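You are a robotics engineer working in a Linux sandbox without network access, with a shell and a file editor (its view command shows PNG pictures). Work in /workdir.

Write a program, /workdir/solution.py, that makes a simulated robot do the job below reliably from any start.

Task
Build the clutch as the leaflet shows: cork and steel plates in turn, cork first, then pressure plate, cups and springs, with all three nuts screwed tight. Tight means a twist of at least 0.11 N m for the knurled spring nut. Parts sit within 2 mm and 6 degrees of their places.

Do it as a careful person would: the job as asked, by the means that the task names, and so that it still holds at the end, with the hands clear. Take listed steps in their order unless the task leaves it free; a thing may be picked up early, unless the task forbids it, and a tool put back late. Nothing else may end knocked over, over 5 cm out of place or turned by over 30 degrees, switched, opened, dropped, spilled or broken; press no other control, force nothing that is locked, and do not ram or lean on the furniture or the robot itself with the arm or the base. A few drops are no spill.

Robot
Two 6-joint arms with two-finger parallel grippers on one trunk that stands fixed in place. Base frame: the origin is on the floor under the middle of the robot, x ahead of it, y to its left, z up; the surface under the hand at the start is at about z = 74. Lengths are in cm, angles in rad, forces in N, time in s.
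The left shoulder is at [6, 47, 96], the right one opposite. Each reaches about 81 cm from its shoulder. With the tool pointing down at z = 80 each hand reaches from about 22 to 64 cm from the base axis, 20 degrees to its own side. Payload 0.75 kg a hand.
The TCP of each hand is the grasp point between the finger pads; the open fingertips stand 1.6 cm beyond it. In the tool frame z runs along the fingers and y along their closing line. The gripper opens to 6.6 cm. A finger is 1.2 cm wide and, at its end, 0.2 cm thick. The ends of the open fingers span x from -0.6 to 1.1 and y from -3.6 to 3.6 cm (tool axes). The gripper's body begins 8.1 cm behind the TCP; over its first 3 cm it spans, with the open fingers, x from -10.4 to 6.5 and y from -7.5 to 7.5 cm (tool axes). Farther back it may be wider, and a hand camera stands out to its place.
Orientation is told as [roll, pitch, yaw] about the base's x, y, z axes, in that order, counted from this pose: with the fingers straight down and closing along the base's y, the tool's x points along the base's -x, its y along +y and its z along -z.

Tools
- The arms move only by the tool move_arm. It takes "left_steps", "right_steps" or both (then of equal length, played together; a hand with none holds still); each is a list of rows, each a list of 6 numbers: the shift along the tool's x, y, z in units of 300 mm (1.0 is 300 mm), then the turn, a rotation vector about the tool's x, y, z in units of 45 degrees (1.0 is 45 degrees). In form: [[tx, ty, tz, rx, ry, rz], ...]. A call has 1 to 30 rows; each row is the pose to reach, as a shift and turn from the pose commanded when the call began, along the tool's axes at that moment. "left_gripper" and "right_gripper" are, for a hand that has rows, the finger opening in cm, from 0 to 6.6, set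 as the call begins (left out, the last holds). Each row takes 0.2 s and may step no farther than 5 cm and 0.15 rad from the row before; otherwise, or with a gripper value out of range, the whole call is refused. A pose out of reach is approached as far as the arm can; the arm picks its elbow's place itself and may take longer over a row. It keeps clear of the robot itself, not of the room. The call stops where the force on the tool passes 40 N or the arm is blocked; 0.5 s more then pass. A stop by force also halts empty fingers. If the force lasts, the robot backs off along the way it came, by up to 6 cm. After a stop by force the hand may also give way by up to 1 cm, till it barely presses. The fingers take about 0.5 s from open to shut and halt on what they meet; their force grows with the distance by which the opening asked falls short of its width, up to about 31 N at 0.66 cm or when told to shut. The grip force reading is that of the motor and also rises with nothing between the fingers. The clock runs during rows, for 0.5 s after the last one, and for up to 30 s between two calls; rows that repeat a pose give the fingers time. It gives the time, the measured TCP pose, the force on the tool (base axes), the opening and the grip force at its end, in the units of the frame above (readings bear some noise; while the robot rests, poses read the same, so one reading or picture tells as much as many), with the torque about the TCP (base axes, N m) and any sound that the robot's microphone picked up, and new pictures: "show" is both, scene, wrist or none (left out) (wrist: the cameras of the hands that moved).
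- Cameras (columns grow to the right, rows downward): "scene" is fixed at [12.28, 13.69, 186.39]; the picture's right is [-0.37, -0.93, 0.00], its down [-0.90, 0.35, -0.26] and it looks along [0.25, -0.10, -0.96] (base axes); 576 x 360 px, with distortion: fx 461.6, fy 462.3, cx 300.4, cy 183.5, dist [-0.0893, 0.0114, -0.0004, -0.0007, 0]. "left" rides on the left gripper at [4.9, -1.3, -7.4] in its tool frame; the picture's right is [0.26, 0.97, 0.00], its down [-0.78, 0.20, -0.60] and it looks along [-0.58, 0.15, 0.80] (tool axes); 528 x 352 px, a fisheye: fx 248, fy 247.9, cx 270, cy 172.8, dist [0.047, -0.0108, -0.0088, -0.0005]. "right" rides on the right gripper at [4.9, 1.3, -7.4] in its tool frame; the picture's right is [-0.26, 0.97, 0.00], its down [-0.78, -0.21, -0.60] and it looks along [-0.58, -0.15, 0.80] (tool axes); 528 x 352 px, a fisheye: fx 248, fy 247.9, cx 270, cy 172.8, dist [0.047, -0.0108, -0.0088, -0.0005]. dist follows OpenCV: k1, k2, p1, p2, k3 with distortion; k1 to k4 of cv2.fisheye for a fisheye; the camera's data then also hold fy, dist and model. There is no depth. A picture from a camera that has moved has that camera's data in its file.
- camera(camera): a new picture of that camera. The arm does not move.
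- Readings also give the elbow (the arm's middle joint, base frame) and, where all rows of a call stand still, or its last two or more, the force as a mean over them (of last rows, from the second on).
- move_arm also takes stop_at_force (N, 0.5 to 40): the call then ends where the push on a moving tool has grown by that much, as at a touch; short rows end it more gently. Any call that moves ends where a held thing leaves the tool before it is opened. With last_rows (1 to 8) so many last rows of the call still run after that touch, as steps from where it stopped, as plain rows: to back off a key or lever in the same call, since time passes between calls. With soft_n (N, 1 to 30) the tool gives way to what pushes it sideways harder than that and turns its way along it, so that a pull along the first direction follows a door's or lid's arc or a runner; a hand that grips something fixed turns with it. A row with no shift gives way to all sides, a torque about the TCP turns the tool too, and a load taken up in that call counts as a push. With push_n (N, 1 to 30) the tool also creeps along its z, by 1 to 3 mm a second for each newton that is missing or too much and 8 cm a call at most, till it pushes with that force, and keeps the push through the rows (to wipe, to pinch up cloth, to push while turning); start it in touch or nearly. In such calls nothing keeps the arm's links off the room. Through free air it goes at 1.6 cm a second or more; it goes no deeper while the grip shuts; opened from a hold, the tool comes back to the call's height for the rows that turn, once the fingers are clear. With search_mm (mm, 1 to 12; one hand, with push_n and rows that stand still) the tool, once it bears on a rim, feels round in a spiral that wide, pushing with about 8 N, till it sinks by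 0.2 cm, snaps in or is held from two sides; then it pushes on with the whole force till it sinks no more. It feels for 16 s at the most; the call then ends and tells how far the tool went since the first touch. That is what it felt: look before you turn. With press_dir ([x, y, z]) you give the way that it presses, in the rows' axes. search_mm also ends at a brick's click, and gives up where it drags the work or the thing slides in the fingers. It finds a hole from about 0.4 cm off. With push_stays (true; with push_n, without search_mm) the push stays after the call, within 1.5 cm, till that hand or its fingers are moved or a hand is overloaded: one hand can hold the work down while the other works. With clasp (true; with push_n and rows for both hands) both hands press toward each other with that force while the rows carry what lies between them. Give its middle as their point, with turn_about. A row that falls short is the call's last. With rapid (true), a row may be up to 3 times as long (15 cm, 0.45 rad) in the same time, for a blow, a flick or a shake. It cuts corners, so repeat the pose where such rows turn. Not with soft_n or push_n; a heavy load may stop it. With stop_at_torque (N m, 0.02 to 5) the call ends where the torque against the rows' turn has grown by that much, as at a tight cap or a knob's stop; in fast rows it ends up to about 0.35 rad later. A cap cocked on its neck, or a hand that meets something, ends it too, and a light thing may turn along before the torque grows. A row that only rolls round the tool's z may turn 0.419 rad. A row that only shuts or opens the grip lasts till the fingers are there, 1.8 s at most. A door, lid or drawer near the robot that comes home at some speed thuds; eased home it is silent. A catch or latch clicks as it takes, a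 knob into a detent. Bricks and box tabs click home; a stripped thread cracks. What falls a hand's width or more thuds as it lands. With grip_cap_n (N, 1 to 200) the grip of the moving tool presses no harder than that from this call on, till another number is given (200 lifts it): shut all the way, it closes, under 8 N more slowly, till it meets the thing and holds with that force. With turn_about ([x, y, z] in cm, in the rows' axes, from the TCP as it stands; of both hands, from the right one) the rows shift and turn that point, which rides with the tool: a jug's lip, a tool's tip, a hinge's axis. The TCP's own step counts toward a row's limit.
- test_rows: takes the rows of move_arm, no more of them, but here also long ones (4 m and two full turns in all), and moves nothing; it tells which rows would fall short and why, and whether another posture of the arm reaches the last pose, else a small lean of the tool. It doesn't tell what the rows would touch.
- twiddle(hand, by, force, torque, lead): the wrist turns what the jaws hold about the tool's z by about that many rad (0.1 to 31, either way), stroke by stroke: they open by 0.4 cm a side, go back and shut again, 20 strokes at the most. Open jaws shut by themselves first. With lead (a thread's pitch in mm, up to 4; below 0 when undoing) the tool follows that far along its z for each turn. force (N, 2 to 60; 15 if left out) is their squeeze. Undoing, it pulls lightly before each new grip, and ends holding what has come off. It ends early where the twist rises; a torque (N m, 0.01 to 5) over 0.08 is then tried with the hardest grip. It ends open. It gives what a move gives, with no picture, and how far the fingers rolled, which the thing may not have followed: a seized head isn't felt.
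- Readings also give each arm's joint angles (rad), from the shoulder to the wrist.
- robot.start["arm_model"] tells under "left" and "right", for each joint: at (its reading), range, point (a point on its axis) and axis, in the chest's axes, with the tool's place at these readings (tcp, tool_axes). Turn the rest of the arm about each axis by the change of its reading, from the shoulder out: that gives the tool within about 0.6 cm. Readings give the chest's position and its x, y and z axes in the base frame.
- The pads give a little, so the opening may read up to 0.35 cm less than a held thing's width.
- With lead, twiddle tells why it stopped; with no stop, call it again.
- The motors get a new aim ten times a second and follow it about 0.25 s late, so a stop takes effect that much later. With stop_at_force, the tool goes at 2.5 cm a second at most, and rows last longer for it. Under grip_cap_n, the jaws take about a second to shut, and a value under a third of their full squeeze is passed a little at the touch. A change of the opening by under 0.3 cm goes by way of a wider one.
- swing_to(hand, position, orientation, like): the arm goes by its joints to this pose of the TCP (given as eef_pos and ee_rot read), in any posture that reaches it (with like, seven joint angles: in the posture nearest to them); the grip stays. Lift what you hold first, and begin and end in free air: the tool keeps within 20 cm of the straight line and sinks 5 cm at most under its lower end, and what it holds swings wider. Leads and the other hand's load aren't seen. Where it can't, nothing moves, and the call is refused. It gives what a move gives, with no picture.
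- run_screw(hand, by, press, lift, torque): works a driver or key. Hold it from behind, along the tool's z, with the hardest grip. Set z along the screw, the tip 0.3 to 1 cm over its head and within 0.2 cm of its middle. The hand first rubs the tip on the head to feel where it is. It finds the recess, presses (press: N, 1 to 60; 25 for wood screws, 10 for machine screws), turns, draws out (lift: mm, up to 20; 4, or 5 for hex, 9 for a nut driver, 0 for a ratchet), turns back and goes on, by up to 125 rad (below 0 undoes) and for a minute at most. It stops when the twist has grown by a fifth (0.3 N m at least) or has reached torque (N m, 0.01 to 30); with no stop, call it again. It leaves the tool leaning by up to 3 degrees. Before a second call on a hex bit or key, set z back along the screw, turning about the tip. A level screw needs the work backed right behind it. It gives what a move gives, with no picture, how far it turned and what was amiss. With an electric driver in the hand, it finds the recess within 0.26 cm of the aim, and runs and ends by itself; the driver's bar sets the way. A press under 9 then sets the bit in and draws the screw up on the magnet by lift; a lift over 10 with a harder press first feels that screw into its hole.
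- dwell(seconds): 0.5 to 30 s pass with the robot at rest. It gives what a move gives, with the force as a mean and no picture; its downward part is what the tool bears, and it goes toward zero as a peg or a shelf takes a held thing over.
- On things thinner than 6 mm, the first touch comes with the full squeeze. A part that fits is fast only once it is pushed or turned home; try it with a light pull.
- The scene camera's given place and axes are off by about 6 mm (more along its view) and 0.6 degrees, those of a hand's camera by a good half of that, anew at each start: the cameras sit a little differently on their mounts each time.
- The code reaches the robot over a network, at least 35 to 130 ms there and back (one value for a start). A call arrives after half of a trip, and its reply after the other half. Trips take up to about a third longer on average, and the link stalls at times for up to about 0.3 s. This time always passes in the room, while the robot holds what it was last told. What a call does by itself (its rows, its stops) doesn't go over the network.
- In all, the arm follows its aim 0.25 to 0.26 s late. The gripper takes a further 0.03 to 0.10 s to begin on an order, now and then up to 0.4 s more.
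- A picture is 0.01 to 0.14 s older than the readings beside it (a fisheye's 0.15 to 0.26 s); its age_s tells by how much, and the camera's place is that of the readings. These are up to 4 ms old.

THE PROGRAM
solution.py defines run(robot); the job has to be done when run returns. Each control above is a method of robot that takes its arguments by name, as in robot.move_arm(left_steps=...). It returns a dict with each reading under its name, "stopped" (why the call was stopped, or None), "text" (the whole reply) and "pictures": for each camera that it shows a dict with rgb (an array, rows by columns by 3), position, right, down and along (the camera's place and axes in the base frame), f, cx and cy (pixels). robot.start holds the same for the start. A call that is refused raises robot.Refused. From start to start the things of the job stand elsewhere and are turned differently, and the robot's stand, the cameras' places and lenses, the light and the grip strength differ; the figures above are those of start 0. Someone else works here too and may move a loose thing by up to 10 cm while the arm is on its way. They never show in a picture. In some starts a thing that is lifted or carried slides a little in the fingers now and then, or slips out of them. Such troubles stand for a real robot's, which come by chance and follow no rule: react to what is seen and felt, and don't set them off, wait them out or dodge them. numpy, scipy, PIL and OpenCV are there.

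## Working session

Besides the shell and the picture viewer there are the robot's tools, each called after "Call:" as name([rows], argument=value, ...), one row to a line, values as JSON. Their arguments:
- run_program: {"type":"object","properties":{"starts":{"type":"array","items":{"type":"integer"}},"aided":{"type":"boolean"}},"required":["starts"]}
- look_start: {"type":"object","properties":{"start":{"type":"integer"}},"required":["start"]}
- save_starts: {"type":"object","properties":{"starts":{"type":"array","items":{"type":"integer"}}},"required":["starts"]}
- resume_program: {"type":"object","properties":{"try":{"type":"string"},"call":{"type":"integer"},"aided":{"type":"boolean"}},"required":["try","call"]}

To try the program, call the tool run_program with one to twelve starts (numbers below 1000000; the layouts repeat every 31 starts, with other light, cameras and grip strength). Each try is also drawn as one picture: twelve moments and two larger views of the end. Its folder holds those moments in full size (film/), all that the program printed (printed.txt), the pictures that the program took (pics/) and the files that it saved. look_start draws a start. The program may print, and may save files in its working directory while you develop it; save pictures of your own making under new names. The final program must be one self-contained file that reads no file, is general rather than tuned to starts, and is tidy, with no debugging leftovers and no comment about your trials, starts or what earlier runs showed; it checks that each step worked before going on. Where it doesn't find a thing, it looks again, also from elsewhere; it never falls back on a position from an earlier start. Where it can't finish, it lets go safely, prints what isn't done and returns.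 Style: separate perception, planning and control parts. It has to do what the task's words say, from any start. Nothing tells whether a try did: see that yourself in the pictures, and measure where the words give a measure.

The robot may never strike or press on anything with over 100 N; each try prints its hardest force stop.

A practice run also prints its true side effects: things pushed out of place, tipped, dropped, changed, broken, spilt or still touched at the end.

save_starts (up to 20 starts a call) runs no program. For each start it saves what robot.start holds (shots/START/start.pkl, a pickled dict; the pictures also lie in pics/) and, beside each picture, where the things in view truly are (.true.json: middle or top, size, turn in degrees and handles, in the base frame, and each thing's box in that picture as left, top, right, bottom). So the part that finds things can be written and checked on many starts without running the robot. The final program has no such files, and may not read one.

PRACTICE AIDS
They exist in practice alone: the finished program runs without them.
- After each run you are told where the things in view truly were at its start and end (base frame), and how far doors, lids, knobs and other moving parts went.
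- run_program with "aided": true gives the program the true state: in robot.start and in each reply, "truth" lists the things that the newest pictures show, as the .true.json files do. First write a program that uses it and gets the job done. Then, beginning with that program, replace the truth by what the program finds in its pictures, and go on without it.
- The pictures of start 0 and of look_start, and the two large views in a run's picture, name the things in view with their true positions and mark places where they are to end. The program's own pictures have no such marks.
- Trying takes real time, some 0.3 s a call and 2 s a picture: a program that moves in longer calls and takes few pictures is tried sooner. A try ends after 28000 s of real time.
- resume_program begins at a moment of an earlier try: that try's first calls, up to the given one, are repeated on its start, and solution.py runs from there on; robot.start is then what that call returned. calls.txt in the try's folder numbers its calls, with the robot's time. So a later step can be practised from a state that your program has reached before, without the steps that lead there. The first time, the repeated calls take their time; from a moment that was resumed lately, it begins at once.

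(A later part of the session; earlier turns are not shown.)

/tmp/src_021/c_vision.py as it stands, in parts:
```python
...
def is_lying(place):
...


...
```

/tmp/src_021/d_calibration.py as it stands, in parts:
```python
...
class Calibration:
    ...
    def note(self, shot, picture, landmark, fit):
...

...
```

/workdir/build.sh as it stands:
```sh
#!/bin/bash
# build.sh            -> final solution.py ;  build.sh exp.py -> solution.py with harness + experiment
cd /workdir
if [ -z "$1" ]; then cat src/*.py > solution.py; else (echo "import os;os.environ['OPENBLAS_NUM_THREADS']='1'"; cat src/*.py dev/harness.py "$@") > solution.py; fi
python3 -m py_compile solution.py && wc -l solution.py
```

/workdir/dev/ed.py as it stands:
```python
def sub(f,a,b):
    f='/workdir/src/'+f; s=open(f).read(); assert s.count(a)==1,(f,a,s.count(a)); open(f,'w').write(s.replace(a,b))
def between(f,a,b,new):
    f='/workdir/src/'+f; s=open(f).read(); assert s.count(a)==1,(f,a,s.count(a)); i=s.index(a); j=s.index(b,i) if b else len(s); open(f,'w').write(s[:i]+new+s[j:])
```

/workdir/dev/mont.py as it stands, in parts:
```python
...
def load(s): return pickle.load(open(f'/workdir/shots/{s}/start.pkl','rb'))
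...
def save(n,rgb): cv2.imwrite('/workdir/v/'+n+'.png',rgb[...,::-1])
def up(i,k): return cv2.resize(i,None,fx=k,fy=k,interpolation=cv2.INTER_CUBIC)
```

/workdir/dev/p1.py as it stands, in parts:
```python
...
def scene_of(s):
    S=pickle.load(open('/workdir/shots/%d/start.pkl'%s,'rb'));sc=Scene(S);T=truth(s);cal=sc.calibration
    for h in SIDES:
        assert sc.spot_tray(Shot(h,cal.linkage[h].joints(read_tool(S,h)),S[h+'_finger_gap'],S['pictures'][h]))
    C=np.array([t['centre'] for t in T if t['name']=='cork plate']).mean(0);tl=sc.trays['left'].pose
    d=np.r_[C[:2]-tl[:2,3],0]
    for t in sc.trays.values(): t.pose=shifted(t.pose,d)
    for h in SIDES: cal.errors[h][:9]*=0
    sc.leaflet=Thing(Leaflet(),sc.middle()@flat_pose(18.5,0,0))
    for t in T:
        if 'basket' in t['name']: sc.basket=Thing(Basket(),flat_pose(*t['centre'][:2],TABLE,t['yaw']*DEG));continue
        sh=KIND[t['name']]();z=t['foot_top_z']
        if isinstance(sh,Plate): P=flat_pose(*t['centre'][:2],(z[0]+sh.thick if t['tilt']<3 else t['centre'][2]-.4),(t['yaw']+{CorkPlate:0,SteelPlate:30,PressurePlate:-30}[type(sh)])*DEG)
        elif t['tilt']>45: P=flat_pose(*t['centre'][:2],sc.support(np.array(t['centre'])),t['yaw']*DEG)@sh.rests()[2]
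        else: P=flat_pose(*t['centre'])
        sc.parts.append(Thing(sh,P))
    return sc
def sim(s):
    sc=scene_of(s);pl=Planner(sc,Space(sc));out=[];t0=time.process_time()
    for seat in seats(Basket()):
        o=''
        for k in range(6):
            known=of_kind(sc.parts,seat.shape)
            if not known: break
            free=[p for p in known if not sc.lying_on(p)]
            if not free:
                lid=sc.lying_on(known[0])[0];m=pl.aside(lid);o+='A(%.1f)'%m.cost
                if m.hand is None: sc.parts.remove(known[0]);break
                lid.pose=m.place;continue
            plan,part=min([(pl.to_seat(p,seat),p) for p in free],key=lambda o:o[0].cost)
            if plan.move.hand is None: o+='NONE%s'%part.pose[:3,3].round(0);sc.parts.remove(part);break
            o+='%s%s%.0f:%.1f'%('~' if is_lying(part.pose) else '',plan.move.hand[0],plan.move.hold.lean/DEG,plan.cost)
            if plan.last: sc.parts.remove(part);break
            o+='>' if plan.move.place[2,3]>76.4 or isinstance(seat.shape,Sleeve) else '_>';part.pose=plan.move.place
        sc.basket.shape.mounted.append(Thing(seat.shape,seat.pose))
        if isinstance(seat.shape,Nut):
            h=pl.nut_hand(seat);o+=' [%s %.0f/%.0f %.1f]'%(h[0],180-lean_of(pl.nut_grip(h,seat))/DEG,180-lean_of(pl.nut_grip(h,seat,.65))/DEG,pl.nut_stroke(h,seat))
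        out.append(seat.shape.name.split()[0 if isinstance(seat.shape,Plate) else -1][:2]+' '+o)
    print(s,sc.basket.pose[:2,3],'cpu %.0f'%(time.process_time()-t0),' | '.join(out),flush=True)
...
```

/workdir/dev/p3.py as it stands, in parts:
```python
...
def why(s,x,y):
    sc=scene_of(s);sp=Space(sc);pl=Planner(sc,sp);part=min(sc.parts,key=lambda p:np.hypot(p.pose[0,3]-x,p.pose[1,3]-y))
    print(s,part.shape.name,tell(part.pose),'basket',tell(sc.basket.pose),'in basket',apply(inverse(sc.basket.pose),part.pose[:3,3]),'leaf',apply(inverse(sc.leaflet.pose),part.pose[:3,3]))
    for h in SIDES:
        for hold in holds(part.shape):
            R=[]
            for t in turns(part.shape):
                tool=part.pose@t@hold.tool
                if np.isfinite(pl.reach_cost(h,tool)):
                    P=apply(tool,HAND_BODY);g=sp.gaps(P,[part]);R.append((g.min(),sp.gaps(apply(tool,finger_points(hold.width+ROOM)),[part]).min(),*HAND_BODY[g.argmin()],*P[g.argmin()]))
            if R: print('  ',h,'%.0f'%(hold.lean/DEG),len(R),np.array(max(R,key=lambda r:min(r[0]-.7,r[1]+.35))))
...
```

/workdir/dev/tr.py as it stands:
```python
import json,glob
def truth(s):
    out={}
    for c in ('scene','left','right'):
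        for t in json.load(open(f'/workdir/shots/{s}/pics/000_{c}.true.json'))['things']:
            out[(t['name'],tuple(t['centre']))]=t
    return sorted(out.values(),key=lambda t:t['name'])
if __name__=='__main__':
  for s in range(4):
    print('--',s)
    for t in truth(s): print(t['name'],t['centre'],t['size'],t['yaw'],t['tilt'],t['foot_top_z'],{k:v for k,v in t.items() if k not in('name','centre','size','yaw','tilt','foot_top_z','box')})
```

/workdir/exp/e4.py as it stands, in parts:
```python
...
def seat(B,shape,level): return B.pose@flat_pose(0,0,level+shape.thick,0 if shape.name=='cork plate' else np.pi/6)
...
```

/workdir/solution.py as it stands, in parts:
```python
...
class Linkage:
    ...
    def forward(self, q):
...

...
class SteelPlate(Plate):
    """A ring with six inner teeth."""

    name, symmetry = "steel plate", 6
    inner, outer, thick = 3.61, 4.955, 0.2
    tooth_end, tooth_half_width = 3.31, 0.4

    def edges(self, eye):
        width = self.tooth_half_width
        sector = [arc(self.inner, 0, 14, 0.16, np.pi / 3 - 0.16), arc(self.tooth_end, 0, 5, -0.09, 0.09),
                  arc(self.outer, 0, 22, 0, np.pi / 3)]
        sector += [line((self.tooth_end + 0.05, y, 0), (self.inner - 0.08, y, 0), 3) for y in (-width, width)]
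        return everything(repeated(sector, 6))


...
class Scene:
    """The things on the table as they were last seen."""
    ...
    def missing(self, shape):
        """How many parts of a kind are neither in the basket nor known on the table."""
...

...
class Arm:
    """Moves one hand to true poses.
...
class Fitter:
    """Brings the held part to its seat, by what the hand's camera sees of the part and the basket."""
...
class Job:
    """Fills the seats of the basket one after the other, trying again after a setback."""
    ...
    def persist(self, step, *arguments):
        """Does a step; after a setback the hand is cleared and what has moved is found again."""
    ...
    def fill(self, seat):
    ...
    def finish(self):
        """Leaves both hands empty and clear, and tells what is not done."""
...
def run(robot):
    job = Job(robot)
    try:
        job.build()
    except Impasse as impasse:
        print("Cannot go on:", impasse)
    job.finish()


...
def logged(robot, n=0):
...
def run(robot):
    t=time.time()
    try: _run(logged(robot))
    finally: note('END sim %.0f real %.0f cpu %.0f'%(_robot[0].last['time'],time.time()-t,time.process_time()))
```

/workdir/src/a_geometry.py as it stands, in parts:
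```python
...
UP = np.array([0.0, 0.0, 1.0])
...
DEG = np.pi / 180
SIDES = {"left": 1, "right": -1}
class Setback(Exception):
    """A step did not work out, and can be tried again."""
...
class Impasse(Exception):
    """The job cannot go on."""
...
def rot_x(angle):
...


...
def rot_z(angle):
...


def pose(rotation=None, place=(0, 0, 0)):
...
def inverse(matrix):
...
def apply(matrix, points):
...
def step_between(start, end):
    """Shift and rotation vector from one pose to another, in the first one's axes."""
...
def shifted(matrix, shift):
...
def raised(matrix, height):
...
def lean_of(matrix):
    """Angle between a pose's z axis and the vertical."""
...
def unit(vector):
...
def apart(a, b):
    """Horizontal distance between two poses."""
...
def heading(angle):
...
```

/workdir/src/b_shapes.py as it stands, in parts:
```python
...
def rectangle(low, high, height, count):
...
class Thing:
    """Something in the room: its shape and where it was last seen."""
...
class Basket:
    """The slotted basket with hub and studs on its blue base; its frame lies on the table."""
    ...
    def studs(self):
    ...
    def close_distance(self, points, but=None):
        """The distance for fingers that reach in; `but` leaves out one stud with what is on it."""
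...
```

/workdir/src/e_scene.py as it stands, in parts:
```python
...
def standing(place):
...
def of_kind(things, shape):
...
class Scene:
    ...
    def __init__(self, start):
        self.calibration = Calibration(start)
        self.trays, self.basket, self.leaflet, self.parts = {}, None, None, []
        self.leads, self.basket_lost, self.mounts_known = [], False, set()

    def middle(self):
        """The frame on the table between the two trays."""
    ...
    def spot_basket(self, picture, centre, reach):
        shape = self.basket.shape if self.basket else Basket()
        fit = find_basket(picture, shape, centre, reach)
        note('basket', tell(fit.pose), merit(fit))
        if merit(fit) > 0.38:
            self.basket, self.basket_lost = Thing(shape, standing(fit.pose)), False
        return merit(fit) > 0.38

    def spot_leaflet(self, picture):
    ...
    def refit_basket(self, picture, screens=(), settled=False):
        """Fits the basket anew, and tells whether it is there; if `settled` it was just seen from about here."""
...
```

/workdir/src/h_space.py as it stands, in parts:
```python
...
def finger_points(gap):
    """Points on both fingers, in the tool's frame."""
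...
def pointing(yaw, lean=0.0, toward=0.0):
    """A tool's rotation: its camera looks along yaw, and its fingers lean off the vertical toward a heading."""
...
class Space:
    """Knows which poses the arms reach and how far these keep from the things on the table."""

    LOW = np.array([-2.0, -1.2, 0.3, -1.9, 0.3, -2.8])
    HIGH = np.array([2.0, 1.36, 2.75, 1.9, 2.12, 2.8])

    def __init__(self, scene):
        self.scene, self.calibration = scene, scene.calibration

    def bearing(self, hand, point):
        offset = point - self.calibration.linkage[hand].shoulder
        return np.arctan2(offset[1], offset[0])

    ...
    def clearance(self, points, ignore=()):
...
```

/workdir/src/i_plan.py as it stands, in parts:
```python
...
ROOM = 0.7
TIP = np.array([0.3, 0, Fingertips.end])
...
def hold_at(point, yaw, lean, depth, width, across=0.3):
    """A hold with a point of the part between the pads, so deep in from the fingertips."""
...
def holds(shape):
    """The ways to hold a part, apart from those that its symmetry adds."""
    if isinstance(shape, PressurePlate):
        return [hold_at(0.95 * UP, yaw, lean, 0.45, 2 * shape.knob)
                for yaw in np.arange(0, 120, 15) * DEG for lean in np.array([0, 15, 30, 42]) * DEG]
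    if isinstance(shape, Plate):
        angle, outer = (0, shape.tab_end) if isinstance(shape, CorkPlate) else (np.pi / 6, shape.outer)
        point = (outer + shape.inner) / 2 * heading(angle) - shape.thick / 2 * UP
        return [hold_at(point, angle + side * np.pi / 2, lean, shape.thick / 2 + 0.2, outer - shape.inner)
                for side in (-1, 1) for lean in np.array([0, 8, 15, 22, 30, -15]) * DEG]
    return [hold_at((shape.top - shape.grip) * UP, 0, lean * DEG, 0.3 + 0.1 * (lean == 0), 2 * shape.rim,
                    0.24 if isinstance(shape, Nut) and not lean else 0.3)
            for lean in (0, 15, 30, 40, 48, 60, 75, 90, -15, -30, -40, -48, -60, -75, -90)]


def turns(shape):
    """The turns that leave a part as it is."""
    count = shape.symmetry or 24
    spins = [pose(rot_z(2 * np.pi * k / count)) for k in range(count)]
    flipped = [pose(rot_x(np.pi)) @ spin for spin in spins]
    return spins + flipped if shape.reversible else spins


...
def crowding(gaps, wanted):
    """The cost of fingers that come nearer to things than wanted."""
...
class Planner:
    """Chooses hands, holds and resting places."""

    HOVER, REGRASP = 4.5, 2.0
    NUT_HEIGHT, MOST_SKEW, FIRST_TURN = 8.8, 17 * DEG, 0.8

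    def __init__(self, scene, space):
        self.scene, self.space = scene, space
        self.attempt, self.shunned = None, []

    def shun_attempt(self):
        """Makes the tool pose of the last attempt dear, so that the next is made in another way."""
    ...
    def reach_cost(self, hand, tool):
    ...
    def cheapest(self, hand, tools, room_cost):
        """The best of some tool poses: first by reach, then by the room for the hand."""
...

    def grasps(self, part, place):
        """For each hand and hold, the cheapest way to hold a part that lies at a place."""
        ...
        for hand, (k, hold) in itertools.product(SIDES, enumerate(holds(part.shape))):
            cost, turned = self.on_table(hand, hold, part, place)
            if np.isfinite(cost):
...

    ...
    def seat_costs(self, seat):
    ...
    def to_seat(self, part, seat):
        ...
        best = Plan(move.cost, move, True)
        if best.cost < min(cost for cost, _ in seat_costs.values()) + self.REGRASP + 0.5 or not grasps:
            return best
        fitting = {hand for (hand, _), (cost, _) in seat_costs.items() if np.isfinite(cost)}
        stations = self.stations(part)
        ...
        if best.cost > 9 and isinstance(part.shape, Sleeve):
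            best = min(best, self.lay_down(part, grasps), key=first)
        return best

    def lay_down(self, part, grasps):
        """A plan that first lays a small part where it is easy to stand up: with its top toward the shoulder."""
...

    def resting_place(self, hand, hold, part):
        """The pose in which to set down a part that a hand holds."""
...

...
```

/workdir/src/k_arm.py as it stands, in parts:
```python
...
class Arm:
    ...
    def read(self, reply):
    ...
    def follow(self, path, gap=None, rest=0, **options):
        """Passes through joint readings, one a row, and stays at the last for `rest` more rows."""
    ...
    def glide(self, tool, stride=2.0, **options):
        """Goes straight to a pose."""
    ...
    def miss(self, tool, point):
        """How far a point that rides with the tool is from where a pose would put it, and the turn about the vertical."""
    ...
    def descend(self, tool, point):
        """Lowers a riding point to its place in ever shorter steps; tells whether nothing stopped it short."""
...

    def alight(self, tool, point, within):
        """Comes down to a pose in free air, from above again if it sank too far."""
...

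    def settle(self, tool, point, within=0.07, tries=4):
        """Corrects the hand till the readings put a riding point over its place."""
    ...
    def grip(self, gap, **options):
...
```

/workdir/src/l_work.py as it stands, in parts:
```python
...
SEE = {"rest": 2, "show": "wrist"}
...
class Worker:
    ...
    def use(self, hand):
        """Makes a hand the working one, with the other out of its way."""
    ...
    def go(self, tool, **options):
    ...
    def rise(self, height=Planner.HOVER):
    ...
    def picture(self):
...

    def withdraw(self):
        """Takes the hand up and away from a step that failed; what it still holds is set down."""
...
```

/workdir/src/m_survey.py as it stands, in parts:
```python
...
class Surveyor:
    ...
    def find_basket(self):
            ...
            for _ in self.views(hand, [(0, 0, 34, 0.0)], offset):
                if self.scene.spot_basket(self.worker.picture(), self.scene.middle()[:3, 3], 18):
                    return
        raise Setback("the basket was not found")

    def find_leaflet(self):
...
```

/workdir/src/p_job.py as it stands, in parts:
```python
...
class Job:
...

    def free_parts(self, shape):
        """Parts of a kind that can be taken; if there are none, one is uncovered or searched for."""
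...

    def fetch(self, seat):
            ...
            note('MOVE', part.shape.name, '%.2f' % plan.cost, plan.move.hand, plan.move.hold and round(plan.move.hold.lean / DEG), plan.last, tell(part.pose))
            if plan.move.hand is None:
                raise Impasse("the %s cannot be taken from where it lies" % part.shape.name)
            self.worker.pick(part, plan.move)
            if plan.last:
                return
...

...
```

```bash
cd /workdir/dev; python3 - <<'E'
from ed import *
sub('h_space.py',"LOW = np.array([-2.0, -1.2, 0.3, -1.9, 0.3, -2.8])","LOW = np.array([-2.0, -1.2, 0.3, -1.9, 0.17, -2.8])")
sub('h_space.py',"HIGH = np.array([2.0, 1.36,","HIGH = np.array([2.0, 1.39,")
f='i_plan.py'
between(f,"    return [hold_at((shape.top - shape.grip) * UP","def turns",'''    return [hold_at((shape.top - shape.grip) * UP, 0, lean, 0.3 + 0.1 * (lean == 0), 2 * shape.rim,
                    0.24 if isinstance(shape, Nut) and not lean else 0.3)
            for lean in np.unique(np.outer((-1, 1), (0, 12, 22, 30, 36, 42, 48, 54, 62, 75, 90))) * DEG]


def end_holds(shape):
    """The ways to hold a small part by its ends."""
    hold = hold_at(np.zeros(3), 0, 0.0, 0.3, shape.length)
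    return [hold._replace(tool=pose(rot_x(side * np.pi / 2)) @ hold.tool) for side in (-1, 1)]


''')
between(f,"    def grasps(self, part, place):","            cost, turned = self.on_table",'''    def grasps(self, part, place, ways=holds):
        """For each hand and hold, the cheapest way to hold a part that lies at a place."""
        options = {}
        for hand, (k, hold) in itertools.product(SIDES, enumerate(ways(part.shape))):
''')
between(f,"        if best.cost < min(cost for cost, _ in seat_costs.values())","        fitting =",'''        if best.cost < min(cost for cost, _ in seat_costs.values()) + self.REGRASP + 0.5:
            return best
''')
sub(f,'''            best = min(best, self.lay_down(part, grasps), key=first)
''','''            best = min(best, self.lay_down(part, grasps), key=first)
        if best.cost > 12 and is_lying(part.pose):
            best = min(best, self.lay_down(part, self.grasps(part, part.pose, end_holds)), key=first)
''')
sub(f,'''    def resting_place(self''','''    def making_room(self, part):
        """The small shift of the basket after which a part is easiest to take, or None if none helps."""
        basket, home = self.scene.basket, self.scene.basket_home
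        place, best = basket.pose, (np.inf, None)
        rim = rectangle((-Basket.base_x, -Basket.base_y), (Basket.base_x, Basket.base_y), 1.0, 20)[0]
        needed = min(0.6, self.space.clearance(apply(place, rim), [basket]) - 0.1)
        for distance, k in itertools.product((0.6 * self.MOST_DRAG, self.MOST_DRAG), range(16)):
            shift = (home + distance * heading(k * np.pi / 8) - place[:3, 3]) * (1, 1, 0)
            if all(self.space.clearance(apply(shifted(place, share * shift), rim), [basket]) > needed for share in (0.5, 1)):
                basket.pose = shifted(place, 0.9 * shift)
                away = min(apart(basket.pose, pose(None, arm.shoulder)) for arm in self.space.calibration.linkage.values())
                costs = [move.cost for move in self.grasps(part, part.pose).values()]
                best = min(best, (min(costs, default=np.inf) - 0.05 * len(costs) + 0.1 * max(away, 57), shift), key=first)
        basket.pose = place
        return best[1]

    def stud_grip(self, shift):
        """The hand and the pose with which to drag the basket by the stud that lies best in line with a shift."""
        basket, fingers, options = self.scene.basket, finger_points(1.6), []
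        for hand, (stud, centre) in itertools.product(SIDES, enumerate(basket.shape.studs())):
            tops = [part.pose[2, 3] + part.shape.top for part in basket.shape.mounted
                    if np.hypot(*(part.pose[:2, 3] - centre)) < 1]
            point = apply(basket.pose, (*centre, max([6.4] + tops) + 0.3))

            def room_cost(tool):
                gaps = basket.shape.close_distance(apply(inverse(basket.pose) @ tool, fingers), stud)
                return crowding(gaps, 0.3) + 2 * (1 + tool[2, 2]) + self.reach_cost(hand, shifted(tool, shift))

            turned = [pointing(yaw, lean, yaw) for yaw in np.arange(0, 360, 15) * DEG
                      for lean in np.array([0, 12, 24, 36, -12, -24, -36]) * DEG]
            tools = [pose(rotation, point - rotation @ TIP) for rotation in turned]
            cost, k = self.cheapest(hand, tools, room_cost)
            if k is not None and max(tops, default=0) < Basket.stud_top:
                offside = abs(np.cross(point - basket.pose[:3, 3], unit(shift))[2])
                options.append((cost + offside + point[2], hand, tools[k]))
        if not options:
            raise Impasse("the basket cannot be moved")
        return min(options, key=first)[1:]

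    def resting_place(self''')
sub(f,"HOVER, REGRASP = 4.5, 2.0","HOVER, REGRASP, MOST_DRAG = 4.5, 2.0, 4.2")
sub('e_scene.py','''            self.basket, self.basket_lost = Thing(shape, standing(fit.pose)), False
''','''            self.basket, self.basket_lost = Thing(shape, standing(fit.pose)), False
            self.basket_home = self.basket.pose[:3, 3]
''')
sub('e_scene.py',"self.leads, self.basket_lost, self.mounts_known = [], False, set()","self.leads, self.basket_lost, self.basket_home, self.mounts_known = [], False, None, set()")
sub('k_arm.py','''    def alight(self''','''    def haul(self, shift):
        """Draws something heavy along, pulling harder step by step, and eases off at the end."""
        start, surplus, length = self.tool(), np.zeros(6), np.linalg.norm(shift)
        for _ in range(14):
            done = (self.tool() - start)[:3, 3] @ unit(shift)
            note('haul %.2f' % done, step_between(start, self.tool()), surplus, self.reply[self.hand + '_contact_force'], self.gap)
            if done > length - 0.3:
                break
            self.glide(shifted(start, min(done + 1.0, length) * unit(shift)), 0.3, rest=1)
            surplus += self.lag - self.slack
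        self.slack = self.slack + surplus
        self.follow([self.joints], rest=2)

    def alight(self''')
sub('l_work.py','''    def withdraw(self):''','''    def drag_basket(self, shift):
        """Draws the basket a little way over the table, by one of its studs."""
        hand, tool = self.planner.stud_grip(shift)
        self.use(hand)
        arm, basket = self.arm, self.scene.basket
        held = inverse(tool) @ basket.pose
        self.go(raised(tool, Planner.HOVER), gap=1.6, **SEE)
        self.sight_basket()
        tool = basket.pose @ inverse(held)
        arm.glide(raised(tool, 2.8), 1.0)
        arm.settle(tool, TIP, 0.15)
        arm.descend(tool, TIP)
        try:
            arm.grip(0)
            arm.haul(shift)
        finally:
            basket.pose = shifted(basket.pose, -arm.miss(tool, TIP)[:3] * (1, 1, 0))
            arm.grip(1.6)
        self.rise()
        self.scene.spot_basket(self.picture(), basket.pose[:3, 3], 3)
        self.sight_basket()

    def sight_basket(self):
        """Finds the basket anew in the newest picture."""
        if not self.scene.refit_basket(self.picture()):
            self.scene.basket_lost = True
            raise Setback("the basket is not where it was")

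    def withdraw(self):''')
sub('e_scene.py','''            self.basket_home = self.basket.pose[:3, 3]
''','')
sub('m_survey.py','''self.scene.middle()[:3, 3], 18):
                    return
''','''self.scene.middle()[:3, 3], 18):
                    self.scene.basket_home = self.scene.basket.pose[:3, 3]
                    return
''')
sub('p_job.py','''            if plan.move.hand is None:
                raise Impasse("the %s cannot be taken from where it lies" % part.shape.name)
''','''            if plan.move.hand is None:
                self.make_room(part)
                continue
''')
sub('p_job.py','''    def free_parts(self''','''    def make_room(self, part):
        """Shifts the basket where it keeps the hands from a part."""
        shift = self.planner.making_room(part)
        note('MAKE ROOM', shift)
        if shift is None:
            raise Impasse("the %s cannot be taken from where it lies" % part.shape.name)
        self.worker.drag_basket(shift)

    def free_parts(self''')
E
python3 - <<'E'
s=open('/workdir/dev/p1.py').read()
s=s.replace("""            if plan.move.hand is None: o+=""","""            if plan.move.hand is None and 'D' not in o:
                d=pl.making_room(part)
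                if d is not None:
                    h,T=pl.stud_grip(d);o+='D%s%s%.0f'%(d[:2].round(1),h[0],180-lean_of(T)/DEG);sc.basket.pose=shifted(sc.basket.pose,d);continue
            if plan.move.hand is None: o+=""")
s=s.replace("    return sc\n","    sc.basket_home=sc.basket.pose[:3,3]\n    return sc\n")
s=s.replace("        o=''\n","        o=''\n        if isinstance(seat.shape,Plate) and os.environ.get('SMALL'):\n            sc.parts.remove(of_kind(sc.parts,seat.shape)[0]) if of_kind(sc.parts,seat.shape) else 0;sc.basket.shape.mounted.append(Thing(seat.shape,seat.pose));continue\n")
open('/workdir/dev/p1.py','w').write(s)
E
(SMALL=1 timeout 500 python3 p1.py 7 5 17 > /tmp/a.txt 2>&1 &  SMALL=1 timeout 500 python3 p1.py 23 21 16 > /tmp/b.txt 2>&1; wait); cat /tmp/a.txt /tmp/b.txt
```

```text
7 [48.6 13.7] cpu 20 cu l0:0.0 | cu l-42:2.0 | cu D[-4.2  0. ]l12l36:1.3 | sp l0:0.1 | sp l30:1.0 | sp r54:2.1 | nu ~l-90:11.0>~l-62:5.2 [l 0/0 2.6] | nu  [l 0/0 2.6] | nu  [l 0/0 2.6]
5 [44.9  9.3] cpu 17 cu l0:0.0 | cu l0:0.0 | cu ~l0:6.8>~l-62:1.7 | sp l0:0.0 | sp l0:0.0 | sp r30:0.8 | nu l12:0.7 [l 0/0 2.6] | nu  [l 0/0 2.6] | nu  [l 0/0 2.6]
17 [55.4 -0.5] cpu 20 cu ~l36:1.5 | cu l30:0.9 | cu l48:3.0 | sp r36:1.0 | sp l30:0.7 | sp l36:0.9 | nu r42:1.4 [r 30/39 0.6] | nu  [l 22/28 0.8] | nu  [r 20/26 1.0]
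23 [49.63 12.23] cpu 30 cu l12:0.3 | cu l0:0.0 | cu l0:0.1 | sp l12:0.3 | sp l0:0.0 | sp l22:0.6 | nu D[-3. -3.]l12l22:0.8 [l 0/0 2.6] | nu  [l 0/0 2.6] | nu  [l 0/0 2.6]
21 [55.  28.9] cpu 21 cu l0:0.0 | cu l0:0.0 | cu l0:0.0 | sp l0:0.0 | sp l-12:0.9 | sp  | nu l0:0.0 [l 0/0 2.6] | nu NONE[67. 14. 75.] [l 0/0 2.6] | nu  [l 0/0 2.6]
16 [47.3 14. ] cpu 28 cu l0:0.3 | cu l0:0.0 | cu l0:0.0 | sp l12:0.3 | sp l0:0.0 | sp D[-4.2  0. ]l12l36:1.2 | nu l0:0.0 [l 0/0 2.6] | nu  [l 0/0 2.6] | nu  [l 0/0 2.6]
```

```bash
cd /workdir/dev; sed -i 's/for hold in holds(part.shape):/for hold in (end_holds if os.environ.get("END") else holds)(part.shape):/' p3.py; END=1 python3 p3.py 21,67,14 5,47,18 7,43,-1; grep -n "def is_lying" -A3 ../src/c_vision.py
```

```text
21 nut [67.2  14.1  74.73] yaw 92.0 lean 90.0 basket [55.  28.9 74. ] yaw -98.0 lean 0.0 in basket [12.96 14.14  0.73] leaf [ -4.93 -15.17   0.73]
   left 0 2 [ -0.32  -0.52 -10.5    0.   -10.    51.58  13.55  75.08]
   left 0 2 [ 0.18 -0.39  6.6  -2.9  -6.2  57.55 10.86 75.58]
5 spring cup [47.   17.8  74.92] yaw 5.0 lean 82.2 basket [44.9  9.3 74. ] yaw -172.0 lean 0.0 in basket [-3.26 -8.13  0.92] leaf [-15.77   8.55   0.92]
   left 0 7 [ 1.37  0.3   6.6   0.97 -6.2  45.21 13.48 83.58]
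   left 0 7 [ 1.63  0.29 -2.9  -3.4  -5.2  42.81 16.02 81.5 ]
7 nut [43.4  -1.1  74.73] yaw 92.0 lean 90.0 basket [52.8 13.7 74. ] yaw 27.0 lean 0.0 in basket [-15.09  -8.92   0.73] leaf [-33.7  -14.78   0.73]
   left 0 4 [  3.     0.32  -2.9   -7.5  -11.    36.87   6.18  85.78]
   left 0 4 [  3.     0.31  -2.9   -7.5  -11.    43.57  -8.6   87.44]
   right 0 5 [  3.     0.43  -2.9   -7.5  -11.    39.94   6.28  87.03]
   right 0 5 [  3.     0.42  -2.9   -7.5  -11.    46.86  -8.48  87.03]
345:def is_lying(place):
346-    return abs(place[2, 2]) < 0.7
347-
348-
```

```bash
cd /workdir/dev; python3 - <<'E'
from ed import *
sub('i_plan.py','''    return [hold._replace(tool=pose(rot_x(side * np.pi / 2)) @ hold.tool) for side in (-1, 1)]
''','''    return [hold._replace(tool=pose(rot_z(spin * DEG) @ rot_x(side * np.pi / 2)) @ hold.tool)
            for side in (-1, 1) for spin in (0, 4, 8, 12)]
''')
sub('i_plan.py',"hold_at(np.zeros(3), 0, 0.0, 0.3, shape.length)","hold_at(np.zeros(3), 0, 0.0, 0.2, shape.length)")
E
END=1 python3 p3.py 21,67,14; python3 - <<'E'
from lib import *
S=pickle.load(open('/workdir/shots/21/start.pkl','rb'))
save('a',up(np.ascontiguousarray(S['pictures']['scene']['rgb'][20:260,100:480]),4))
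E
```

```text
21 nut [67.2  14.1  74.73] yaw 92.0 lean 90.0 basket [55.  28.9 74. ] yaw -98.0 lean 0.0 in basket [12.96 14.14  0.73] leaf [ -4.93 -15.17   0.73]
   left 0 2 [ -0.25  -0.45 -10.5    0.   -10.    51.51  13.55  75.15]
   left 0 2 [  0.85  -0.4  -10.5    0.   -10.    51.58  13.55  76.25]
   left 0 1 [ -0.76  -0.65 -10.5   -2.3  -10.    51.5   15.85  73.24]
   left 0 2 [ -0.33  -0.54 -10.5    0.   -10.    51.51  13.55  74.33]
   left 0 2 [ 0.25 -0.32  6.6  -2.9  -6.2  57.48 10.86 75.65]
   left 0 2 [ 0.93 -0.31  6.6  -2.9  -6.2  57.57 10.86 76.33]
   left 0 1 [-0.44 -0.51  6.6  -2.9  -6.2  57.44 10.86 74.44]
   left 0 2 [-0.27 -0.4   6.6  -2.9  -6.2  57.44 10.86 75.13]
```

View /workdir/v/a.png

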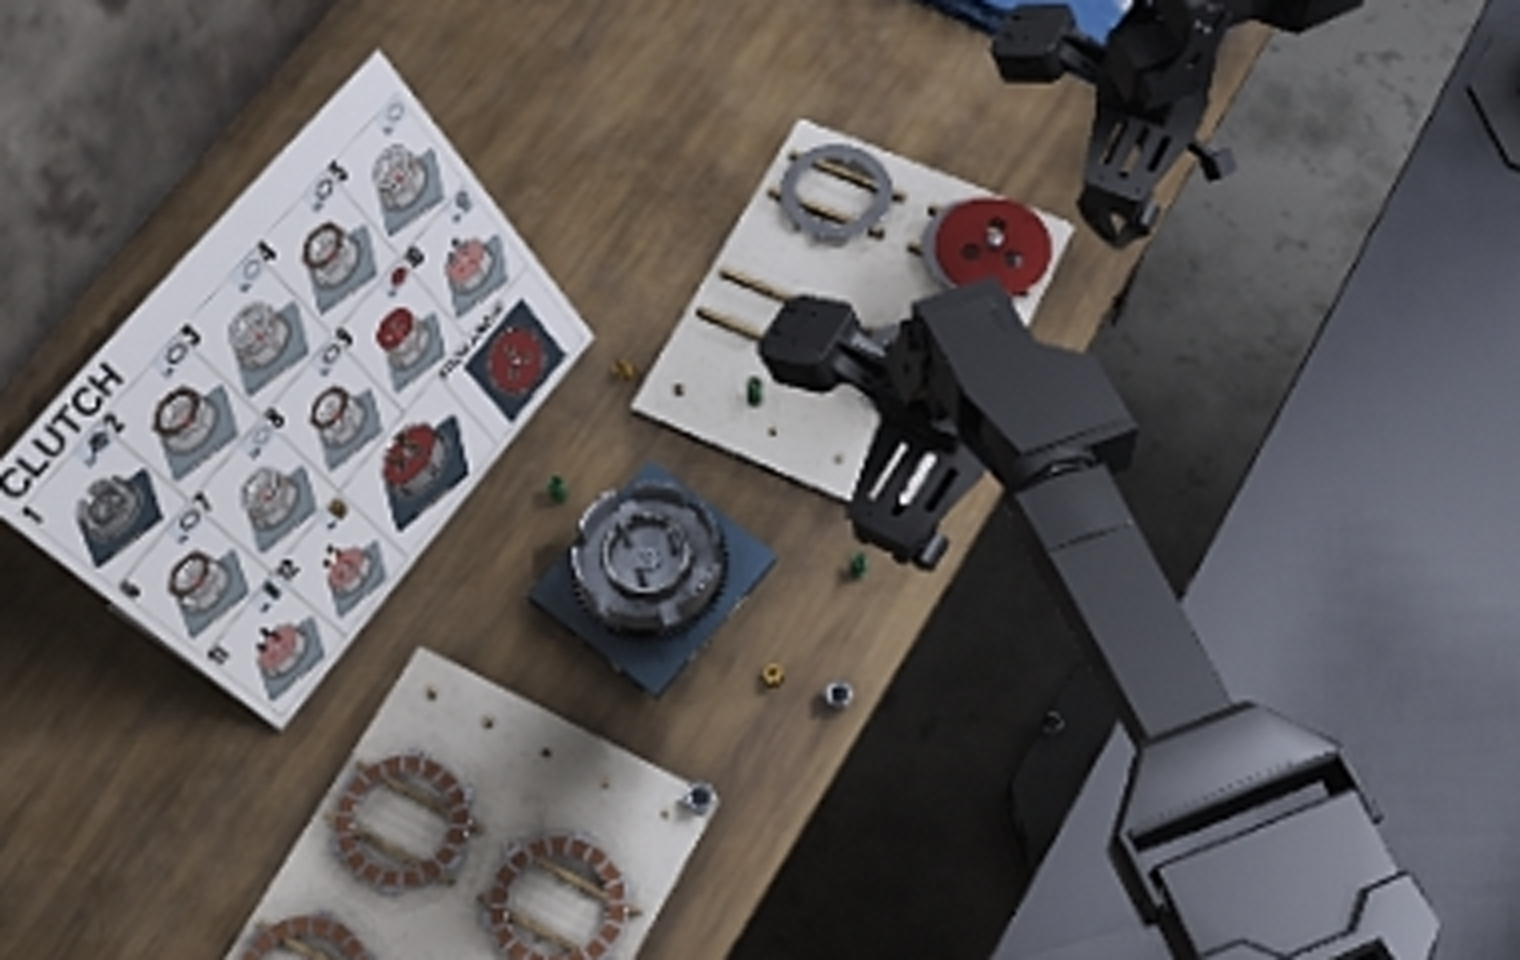

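```bash
cd /workdir; cat > exp/f2.py <<'E'
import resource
START=int(os.getcwd().split('_start')[-1]) if '_start' in os.getcwd() else 0
exec(open('/workdir/exp/modes.py').read())
class TimeUp(Exception): pass
def probe(job,robot):
    arm=job.worker.arms['left'];now=arm.linkage.forward(arm.joints)
    for y,z,yaw,lean in [(10,77,0,0),(10,77,np.pi/2,0),(10,77,-1.8,0),(-10,77,-.5,0),(-10,79,-.4,.6),(10,79,0,.6),(10,85,0,.6),(30,77,0,0),(30,77,-np.pi/2,0),(10,90,0,0),(10,77,-2.8,0)]:
        rows=[step_between(now,pose(pointing(yaw,lean,yaw),(x,y,z))) for x in range(36,6,-1)]
        try: r=robot.test_rows(left_steps=[list(np.r_[s[:3]/30,s[3:]/(np.pi/4)]) for s in rows]);note('PROBE',y,z,yaw,lean,r['text'][:700].replace('\n',' | '))
        except Exception as e: note('PROBE',y,z,yaw,lean,repr(e))
def run(robot):
    t=time.time();robot=logged(robot);mode=MODES.get(START,'')
    send=Arm.send
    def timed(s,*a,**k):
        if time.time()-t>LIMIT: raise TimeUp
        return send(s,*a,**k)
    Arm.send=timed
    if 'nohook' in mode: Fitter.hook=lambda s,t:None
    job=Job(robot)
    try:
        try:
            if 'rings' in mode: job.open_seats=job.open_seats[:8]
            job.persist(job.surveyor.take_stock)
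            note('STOCK',[(s.name,job.scene.missing(s)) for s in (CorkPlate,SteelPlate,PressurePlate,Cup,Spring,Nut) if job.scene.missing(s)])
            if 'drag' in mode: job.persist(job.worker.drag_basket,np.array([-3.5,0,0]))
            if 'small' in mode:
                job.scene.basket.shape.mounted+=[Thing(s.shape,s.pose) for s in job.open_seats[:7]];del job.open_seats[:7]
                _m=Scene.missing;Scene.missing=lambda s,sh:0 if sh.name in('cork plate','steel plate') else _m(s,sh)
            while job.open_seats:
                note('SEAT',job.open_seats[0].shape.name,'sim %.0f real %.0f'%(robot.last['time'],time.time()-t));job.fill(job.open_seats[0])
        except Impasse as e: print('Cannot go on:',e);note('IMPASSE',e)
        job.finish()
        if 'probe' in mode: probe(job,robot.r)
    except TimeUp: print('time up')
    finally: note('END sim %.0f real %.0f cpu %.0f rss %.0f'%(robot.last['time'],time.time()-t,time.process_time(),resource.getrusage(0).ru_maxrss/1e3))
E
cat > exp/modes.py <<'E'
LIMIT=2700
MODES={28:'rings',11:'rings nohook probe',24:'rings',10:'rings',9:'rings',7:'small',5:'small',17:'small drag',4:'small',30:'small',21:'small'}
E
./build.sh exp/f2.py && python3 -m pyflakes solution.py 2>/dev/null | head; cd dev; (sleep 400; nice -n 19 python3 p1.py $(seq 0 30) > /tmp/plan_all.txt 2>&1) > /dev/null 2>&1 &
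echo started
```

```text
2886 solution.py
started
```

Call:
run_program(starts=[28], aided=true)

```text
start 28: the program ran to its end; ended at 562 s after 307 calls; force stops 0; side effects: none; picture: runs/022_start28/film.png
truly, at the start (base frame, cm): clutch basket middle [39.7, 19.8, 78.3], turned 175.0 degrees; cork plate middle [35.2, 43.2, 76.5], turned -81.0 degrees; steel plate middle [36.7, -4.7, 76.4], turned -104.0 degrees; cork plate middle [48.8, 43.2, 76.5], turned -69.0 degrees; steel plate middle [36.7, -18.5, 76.4], turned -87.0 degrees; cork plate middle [35.2, 57.0, 76.5], turned -96.0 degrees; steel plate middle [50.3, -18.5, 76.4], turned -110.0 degrees; cork plate middle [48.8, 57.0, 76.5], turned -75.0 degrees; pressure plate middle [48.5, -4.3, 77.1], turned -17.0 degrees; spring cup middle [28.7, 11.2, 75.0], turned -101.0 degrees; clutch spring middle [26.2, 33.1, 75.5], turned 88.0 degrees; spring cup middle [34.8, 33.6, 76.4], turned -168.0 degrees; clutch spring middle [56.7, 14.8, 75.5], turned 130.0 degrees; spring cup middle [28.6, 18.8, 75.0], turned 39.0 degrees; clutch spring middle [40.4, 9.7, 75.5], turned 130.0 degrees; knurled spring nut middle [28.0, -13.8, 74.8], turned -57.0 degrees
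truly, at the end (base frame, cm): clutch basket middle [39.5, 20.0, 78.3], turned 173.0 degrees; cork plate middle [39.5, 20.0, 79.3], turned -7.0 degrees; cork plate middle [39.6, 20.0, 79.8], turned -127.0 degrees; pressure plate middle [39.6, 20.0, 80.8], turned 54.0 degrees; spring cup middle [28.7, 11.2, 75.0], turned -101.0 degrees; clutch spring middle [26.2, 33.1, 75.5], turned 88.0 degrees; spring cup middle [34.8, 33.6, 76.4], turned -168.0 degrees; clutch spring middle [56.7, 14.8, 75.5], turned 130.0 degrees; spring cup middle [28.6, 18.8, 75.0], turned 39.0 degrees; clutch spring middle [40.4, 9.7, 75.5], turned 130.0 degrees; knurled spring nut middle [28.0, -13.8, 74.8], turned -57.0 degrees; knurled spring nut middle [28.0, 24.0, 74.8], turned -103.0 degrees; knurled spring nut middle [60.8, -16.8, 74.8], turned -71.0 degrees; clutch parts board middle [42.0, 47.0, 75.1], turned -90.0 degrees; folded blue t-shirt middle [45.9, -58.4, 76.9], turned -89.0 degrees; folded blue t-shirt middle [47.6, -57.9, 74.9], turned -91.0 degrees
Setback: the pressure plate does not go down
The clutch is built, and all three nuts are tight.
```

```bash
cd /workdir; grep -v "identify\|suspect\|  basket\|seat fits" runs/022_start28/notes.txt | cut -c1-210 | sed -n 4,75p
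```

```text
[27]    there spring cup 0.69 0.54 0.90
[28]    there spring cup 0.56 0.41 0.98
[30]    there nut 0.53 0.44 0.97
[31]    there nut 0.62 0.54 0.76
[33]    there nut 0.64 0.50 0.74
[34]    there spring 0.67 0.53 0.97
[35]    there spring 0.63 0.52 0.97
[36]    there spring 0.60 0.51 0.87
[36] STOCK []
[36] SEAT cork plate sim 139 real 157
[36] MOVE cork plate 0.36 left 0 True [36.13 56.95 76.58] yaw 24.2 lean 0.4
[37] sight cork plate [36.16 56.96 76.63] yaw 24.3 lean 0.2 0.75 235 [0.03 0.01 0.05] ('TRUE', [35.2, 57.0, 76.5], -96.0, 0)
[38] sight cork plate [36.13 57.01 76.67] yaw 24.4 lean 0.1 0.71 227 [-0.03  0.05  0.03] ('TRUE', [35.2, 57.0, 76.5], -96.0, 0)
[39]     edge -0.71 [ 0.02 -0.03  0.18 -0.  ]
[40]     edge -0.69 [-0.03 -0.    0.06  0.  ]
[41]     edge -0.18 [ 0.22  0.05  0.1  -0.  ]
[42]     edge 0.00 [ 0.06 -0.01  0.03 -0.  ]
[43] gap 1.73 of 1.8099999999999996 [ 0.05 -0.03  0.14 -0.  ]
[44] held [ 0.06 -0.   -0.02 -0.18 -0.02 -0.6 ] 0.69 183 gap 1.73 [36.21 56.92 81.28] yaw -95.1 lean 0.3 ('TRUE', [35.2, 56.9, 81.1], -95.0, 0)
[45] held [-0.    0.02  0.02 -0.08  0.19 -0.15] 0.68 184 gap 1.73 [40.7  19.97 85.95] yaw -125.4 lean 0.6 ('TRUE', [39.5, 19.9, 85.8], -126.0, 0)
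[45]   in basket [ 0.27 -0.04 12.04] yaw 59.7 lean 0.8
[47]     edge -1.15 [-0.09  0.14 -0.01  0.  ]
[48]     edge 0.00 [ 0.1  -0.17 -0.02 -0.01]
[49]     edge 0.00 [-0.04 -0.04  0.04 -0.01]
[50] held [-0.    0.01  0.01 -0.08 -0.15 -0.04] 0.68 184 gap 1.73 [41.09 19.89 83.51] yaw -124.8 lean 0.7 ('TRUE', [39.8, 19.8, 83.4], -125.0, 0)
[50]   in basket [-0.1  -0.01  9.56] yaw 60.4 lean 0.6
[51]     edge 0.00 [-0.01 -0.01 -0.    0.  ]
[51] lined [-0.01 -0.01  0.04  0.  ]
[52]     edge -1.98 [ 0.02  0.07 -0.09  0.  ]
[53] held [ 0.    0.01  0.   -0.12  0.   -0.08] 0.71 183 gap 1.73 [41.01 19.83 81.54] yaw -125.3 lean 0.4 ('TRUE', [39.7, 19.7, 81.4], -126.0, 0)
[53]   in basket [0.01 0.1  7.61] yaw 60.0 lean 0.4
[54]     edge 0.00 [ 0.08 -0.1  -0.03 -0.  ]
[55]     edge 0.00 [ 0.07 -0.02  0.   -0.  ]
[56]     edge 0.00 [ 0.01 -0.03 -0.01 -0.  ]
[56] lined [ 0.01 -0.03 -0.07 -0.  ]
[57]     edge -0.72 [-0.    0.03  0.15 -0.  ]
[57] lowered [-0.    0.03 -0.09 -0.  ]
[59] LAID cork plate hang -0.01 [0.05 0.   4.45] yaw 0.0 lean 0.5 want [0.  0.  4.5] yaw 0.0 lean 0.0 0.58 197 ('TRUE', [39.7, 19.8, 78.3], -125.0, 0) ('TRUE', [39.7, 19.8, 78.3], 175.0, 0)
[59] SEAT steel plate sim 171 real 188
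[59] MOVE steel plate 1.84 left 0 True [37.71 -4.75 76.4 ] yaw -14.8 lean 3.9
[60] sight steel plate [38.1  -4.72 76.36] yaw -14.0 lean 0.7 0.81 230 [ 0.39  0.04 -0.03] ('TRUE', [36.7, -4.7, 76.4], -104.0, 0)
[61] sight steel plate [38.06 -4.68 76.33] yaw -14.0 lean 0.4 0.80 223 [-0.04  0.04 -0.03] ('TRUE', [36.7, -4.7, 76.4], -104.0, 0)
[62]     edge -1.17 [-0.03  0.06 -0.04  0.01]
[63]     edge -0.86 [ 0.04 -0.03 -0.05 -0.  ]
[64]     edge -0.25 [ 0.12 -0.24  0.32 -0.  ]
[65]     edge 0.00 [-0.   -0.06  0.08 -0.  ]
[66]     edge 0.42 [-0.01  0.    0.1  -0.  ]
[67] gap 1.29 of 1.3450000000000002 [-0.03  0.07 -0.01 -0.  ]
[68] held [ 0.09  0.01 -0.08 -0.64 -0.   -0.49] 0.66 166 gap 1.29 [38.02 -4.66 80.81] yaw 46.5 lean 0.2 ('TRUE', [36.7, -4.6, 80.8], -103.0, 0)
[69] held [-0.02 -0.02  0.04 -0.1   0.4  -0.23] 0.67 164 gap 1.29 [41.17 19.73 86.33] yaw -155.1 lean 0.3 ('TRUE', [39.9, 19.7, 86.3], 55.0, 1)
[69]   in basket [-0.26  0.08 12.46] yaw 29.8 lean 0.4
[71]     edge -0.89 [-0.01 -0.1   0.1  -0.01]
[72] held [ 0.   -0.01 -0.    0.04  0.15  0.13] 0.71 165 gap 1.29 [40.9  19.93 83.21] yaw -154.8 lean 0.2 ('TRUE', [39.7, 19.9, 83.2], 55.0, 1)
[72]   in basket [ 0.1  -0.04  9.26] yaw 30.3 lean 0.3
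[73]     edge 0.00 [ 0.04 -0.02  0.    0.  ]
[73] lined [ 0.04 -0.02  0.24  0.  ]
[74]     edge -1.78 [-0.02 -0.04  0.06  0.  ]
[75] held [ 0.   -0.01 -0.    0.09 -0.02 -0.24] 0.69 164 gap 1.29 [41.02 19.91 81.32] yaw -155.0 lean 0.3 ('TRUE', [39.8, 19.8, 81.3], 55.0, 1)
[75]   in basket [-0.   0.   7.4] yaw 30.0 lean 0.1
[75] lined [-0.    0.    0.08 -0.  ]
[76]     edge -0.67 [-0.02  0.06  0.01  0.  ]
[77]     edge -0.16 [ 0.01  0.04 -0.07  0.  ]
[77] lowered [ 0.01  0.04 -0.13  0.  ]
[79]     edge -0.04 [-0.08 -0.14 -0.05 -0.  ]
[79] hooked [ 0.1   0.1  -0.05 -0.  ] [-0.58 -0.81  0.  ]
[81] LAID steel plate hang 0.02 [ 0.02 -0.02  4.67] yaw 29.9 lean 0.6 want [0.  0.  4.7] yaw 30.0 lean 0.0 0.68 170 ('TRUE', [39.7, 19.8, 78.5], 54.0, 0) ('TRUE', [39.7, 19.8, 78.3], 175.0, 0)
[81] SEAT cork plate sim 216 real 236
[81] MOVE cork plate 0.36 left 0 True [36.16 43.07 76.47] yaw -20.8 lean 0.4
[82] sight cork plate [36.26 43.23 76.6 ] yaw -20.8 lean 0.2 0.73 235 [0.09 0.16 0.13] ('TRUE', [35.2, 43.2, 76.5], -81.0, 0)
[83] sight cork plate [36.22 43.25 76.63] yaw -20.7 lean 0.1 0.71 226 [-0.03  0.02  0.03] ('TRUE', [35.2, 43.2, 76.5], -81.0, 0)
[84]     edge -0.84 [-0.08 -0.04 -0.03 -0.  ]
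[85]     edge -0.85 [ 0.19  0.18  0.05 -0.  ]
```

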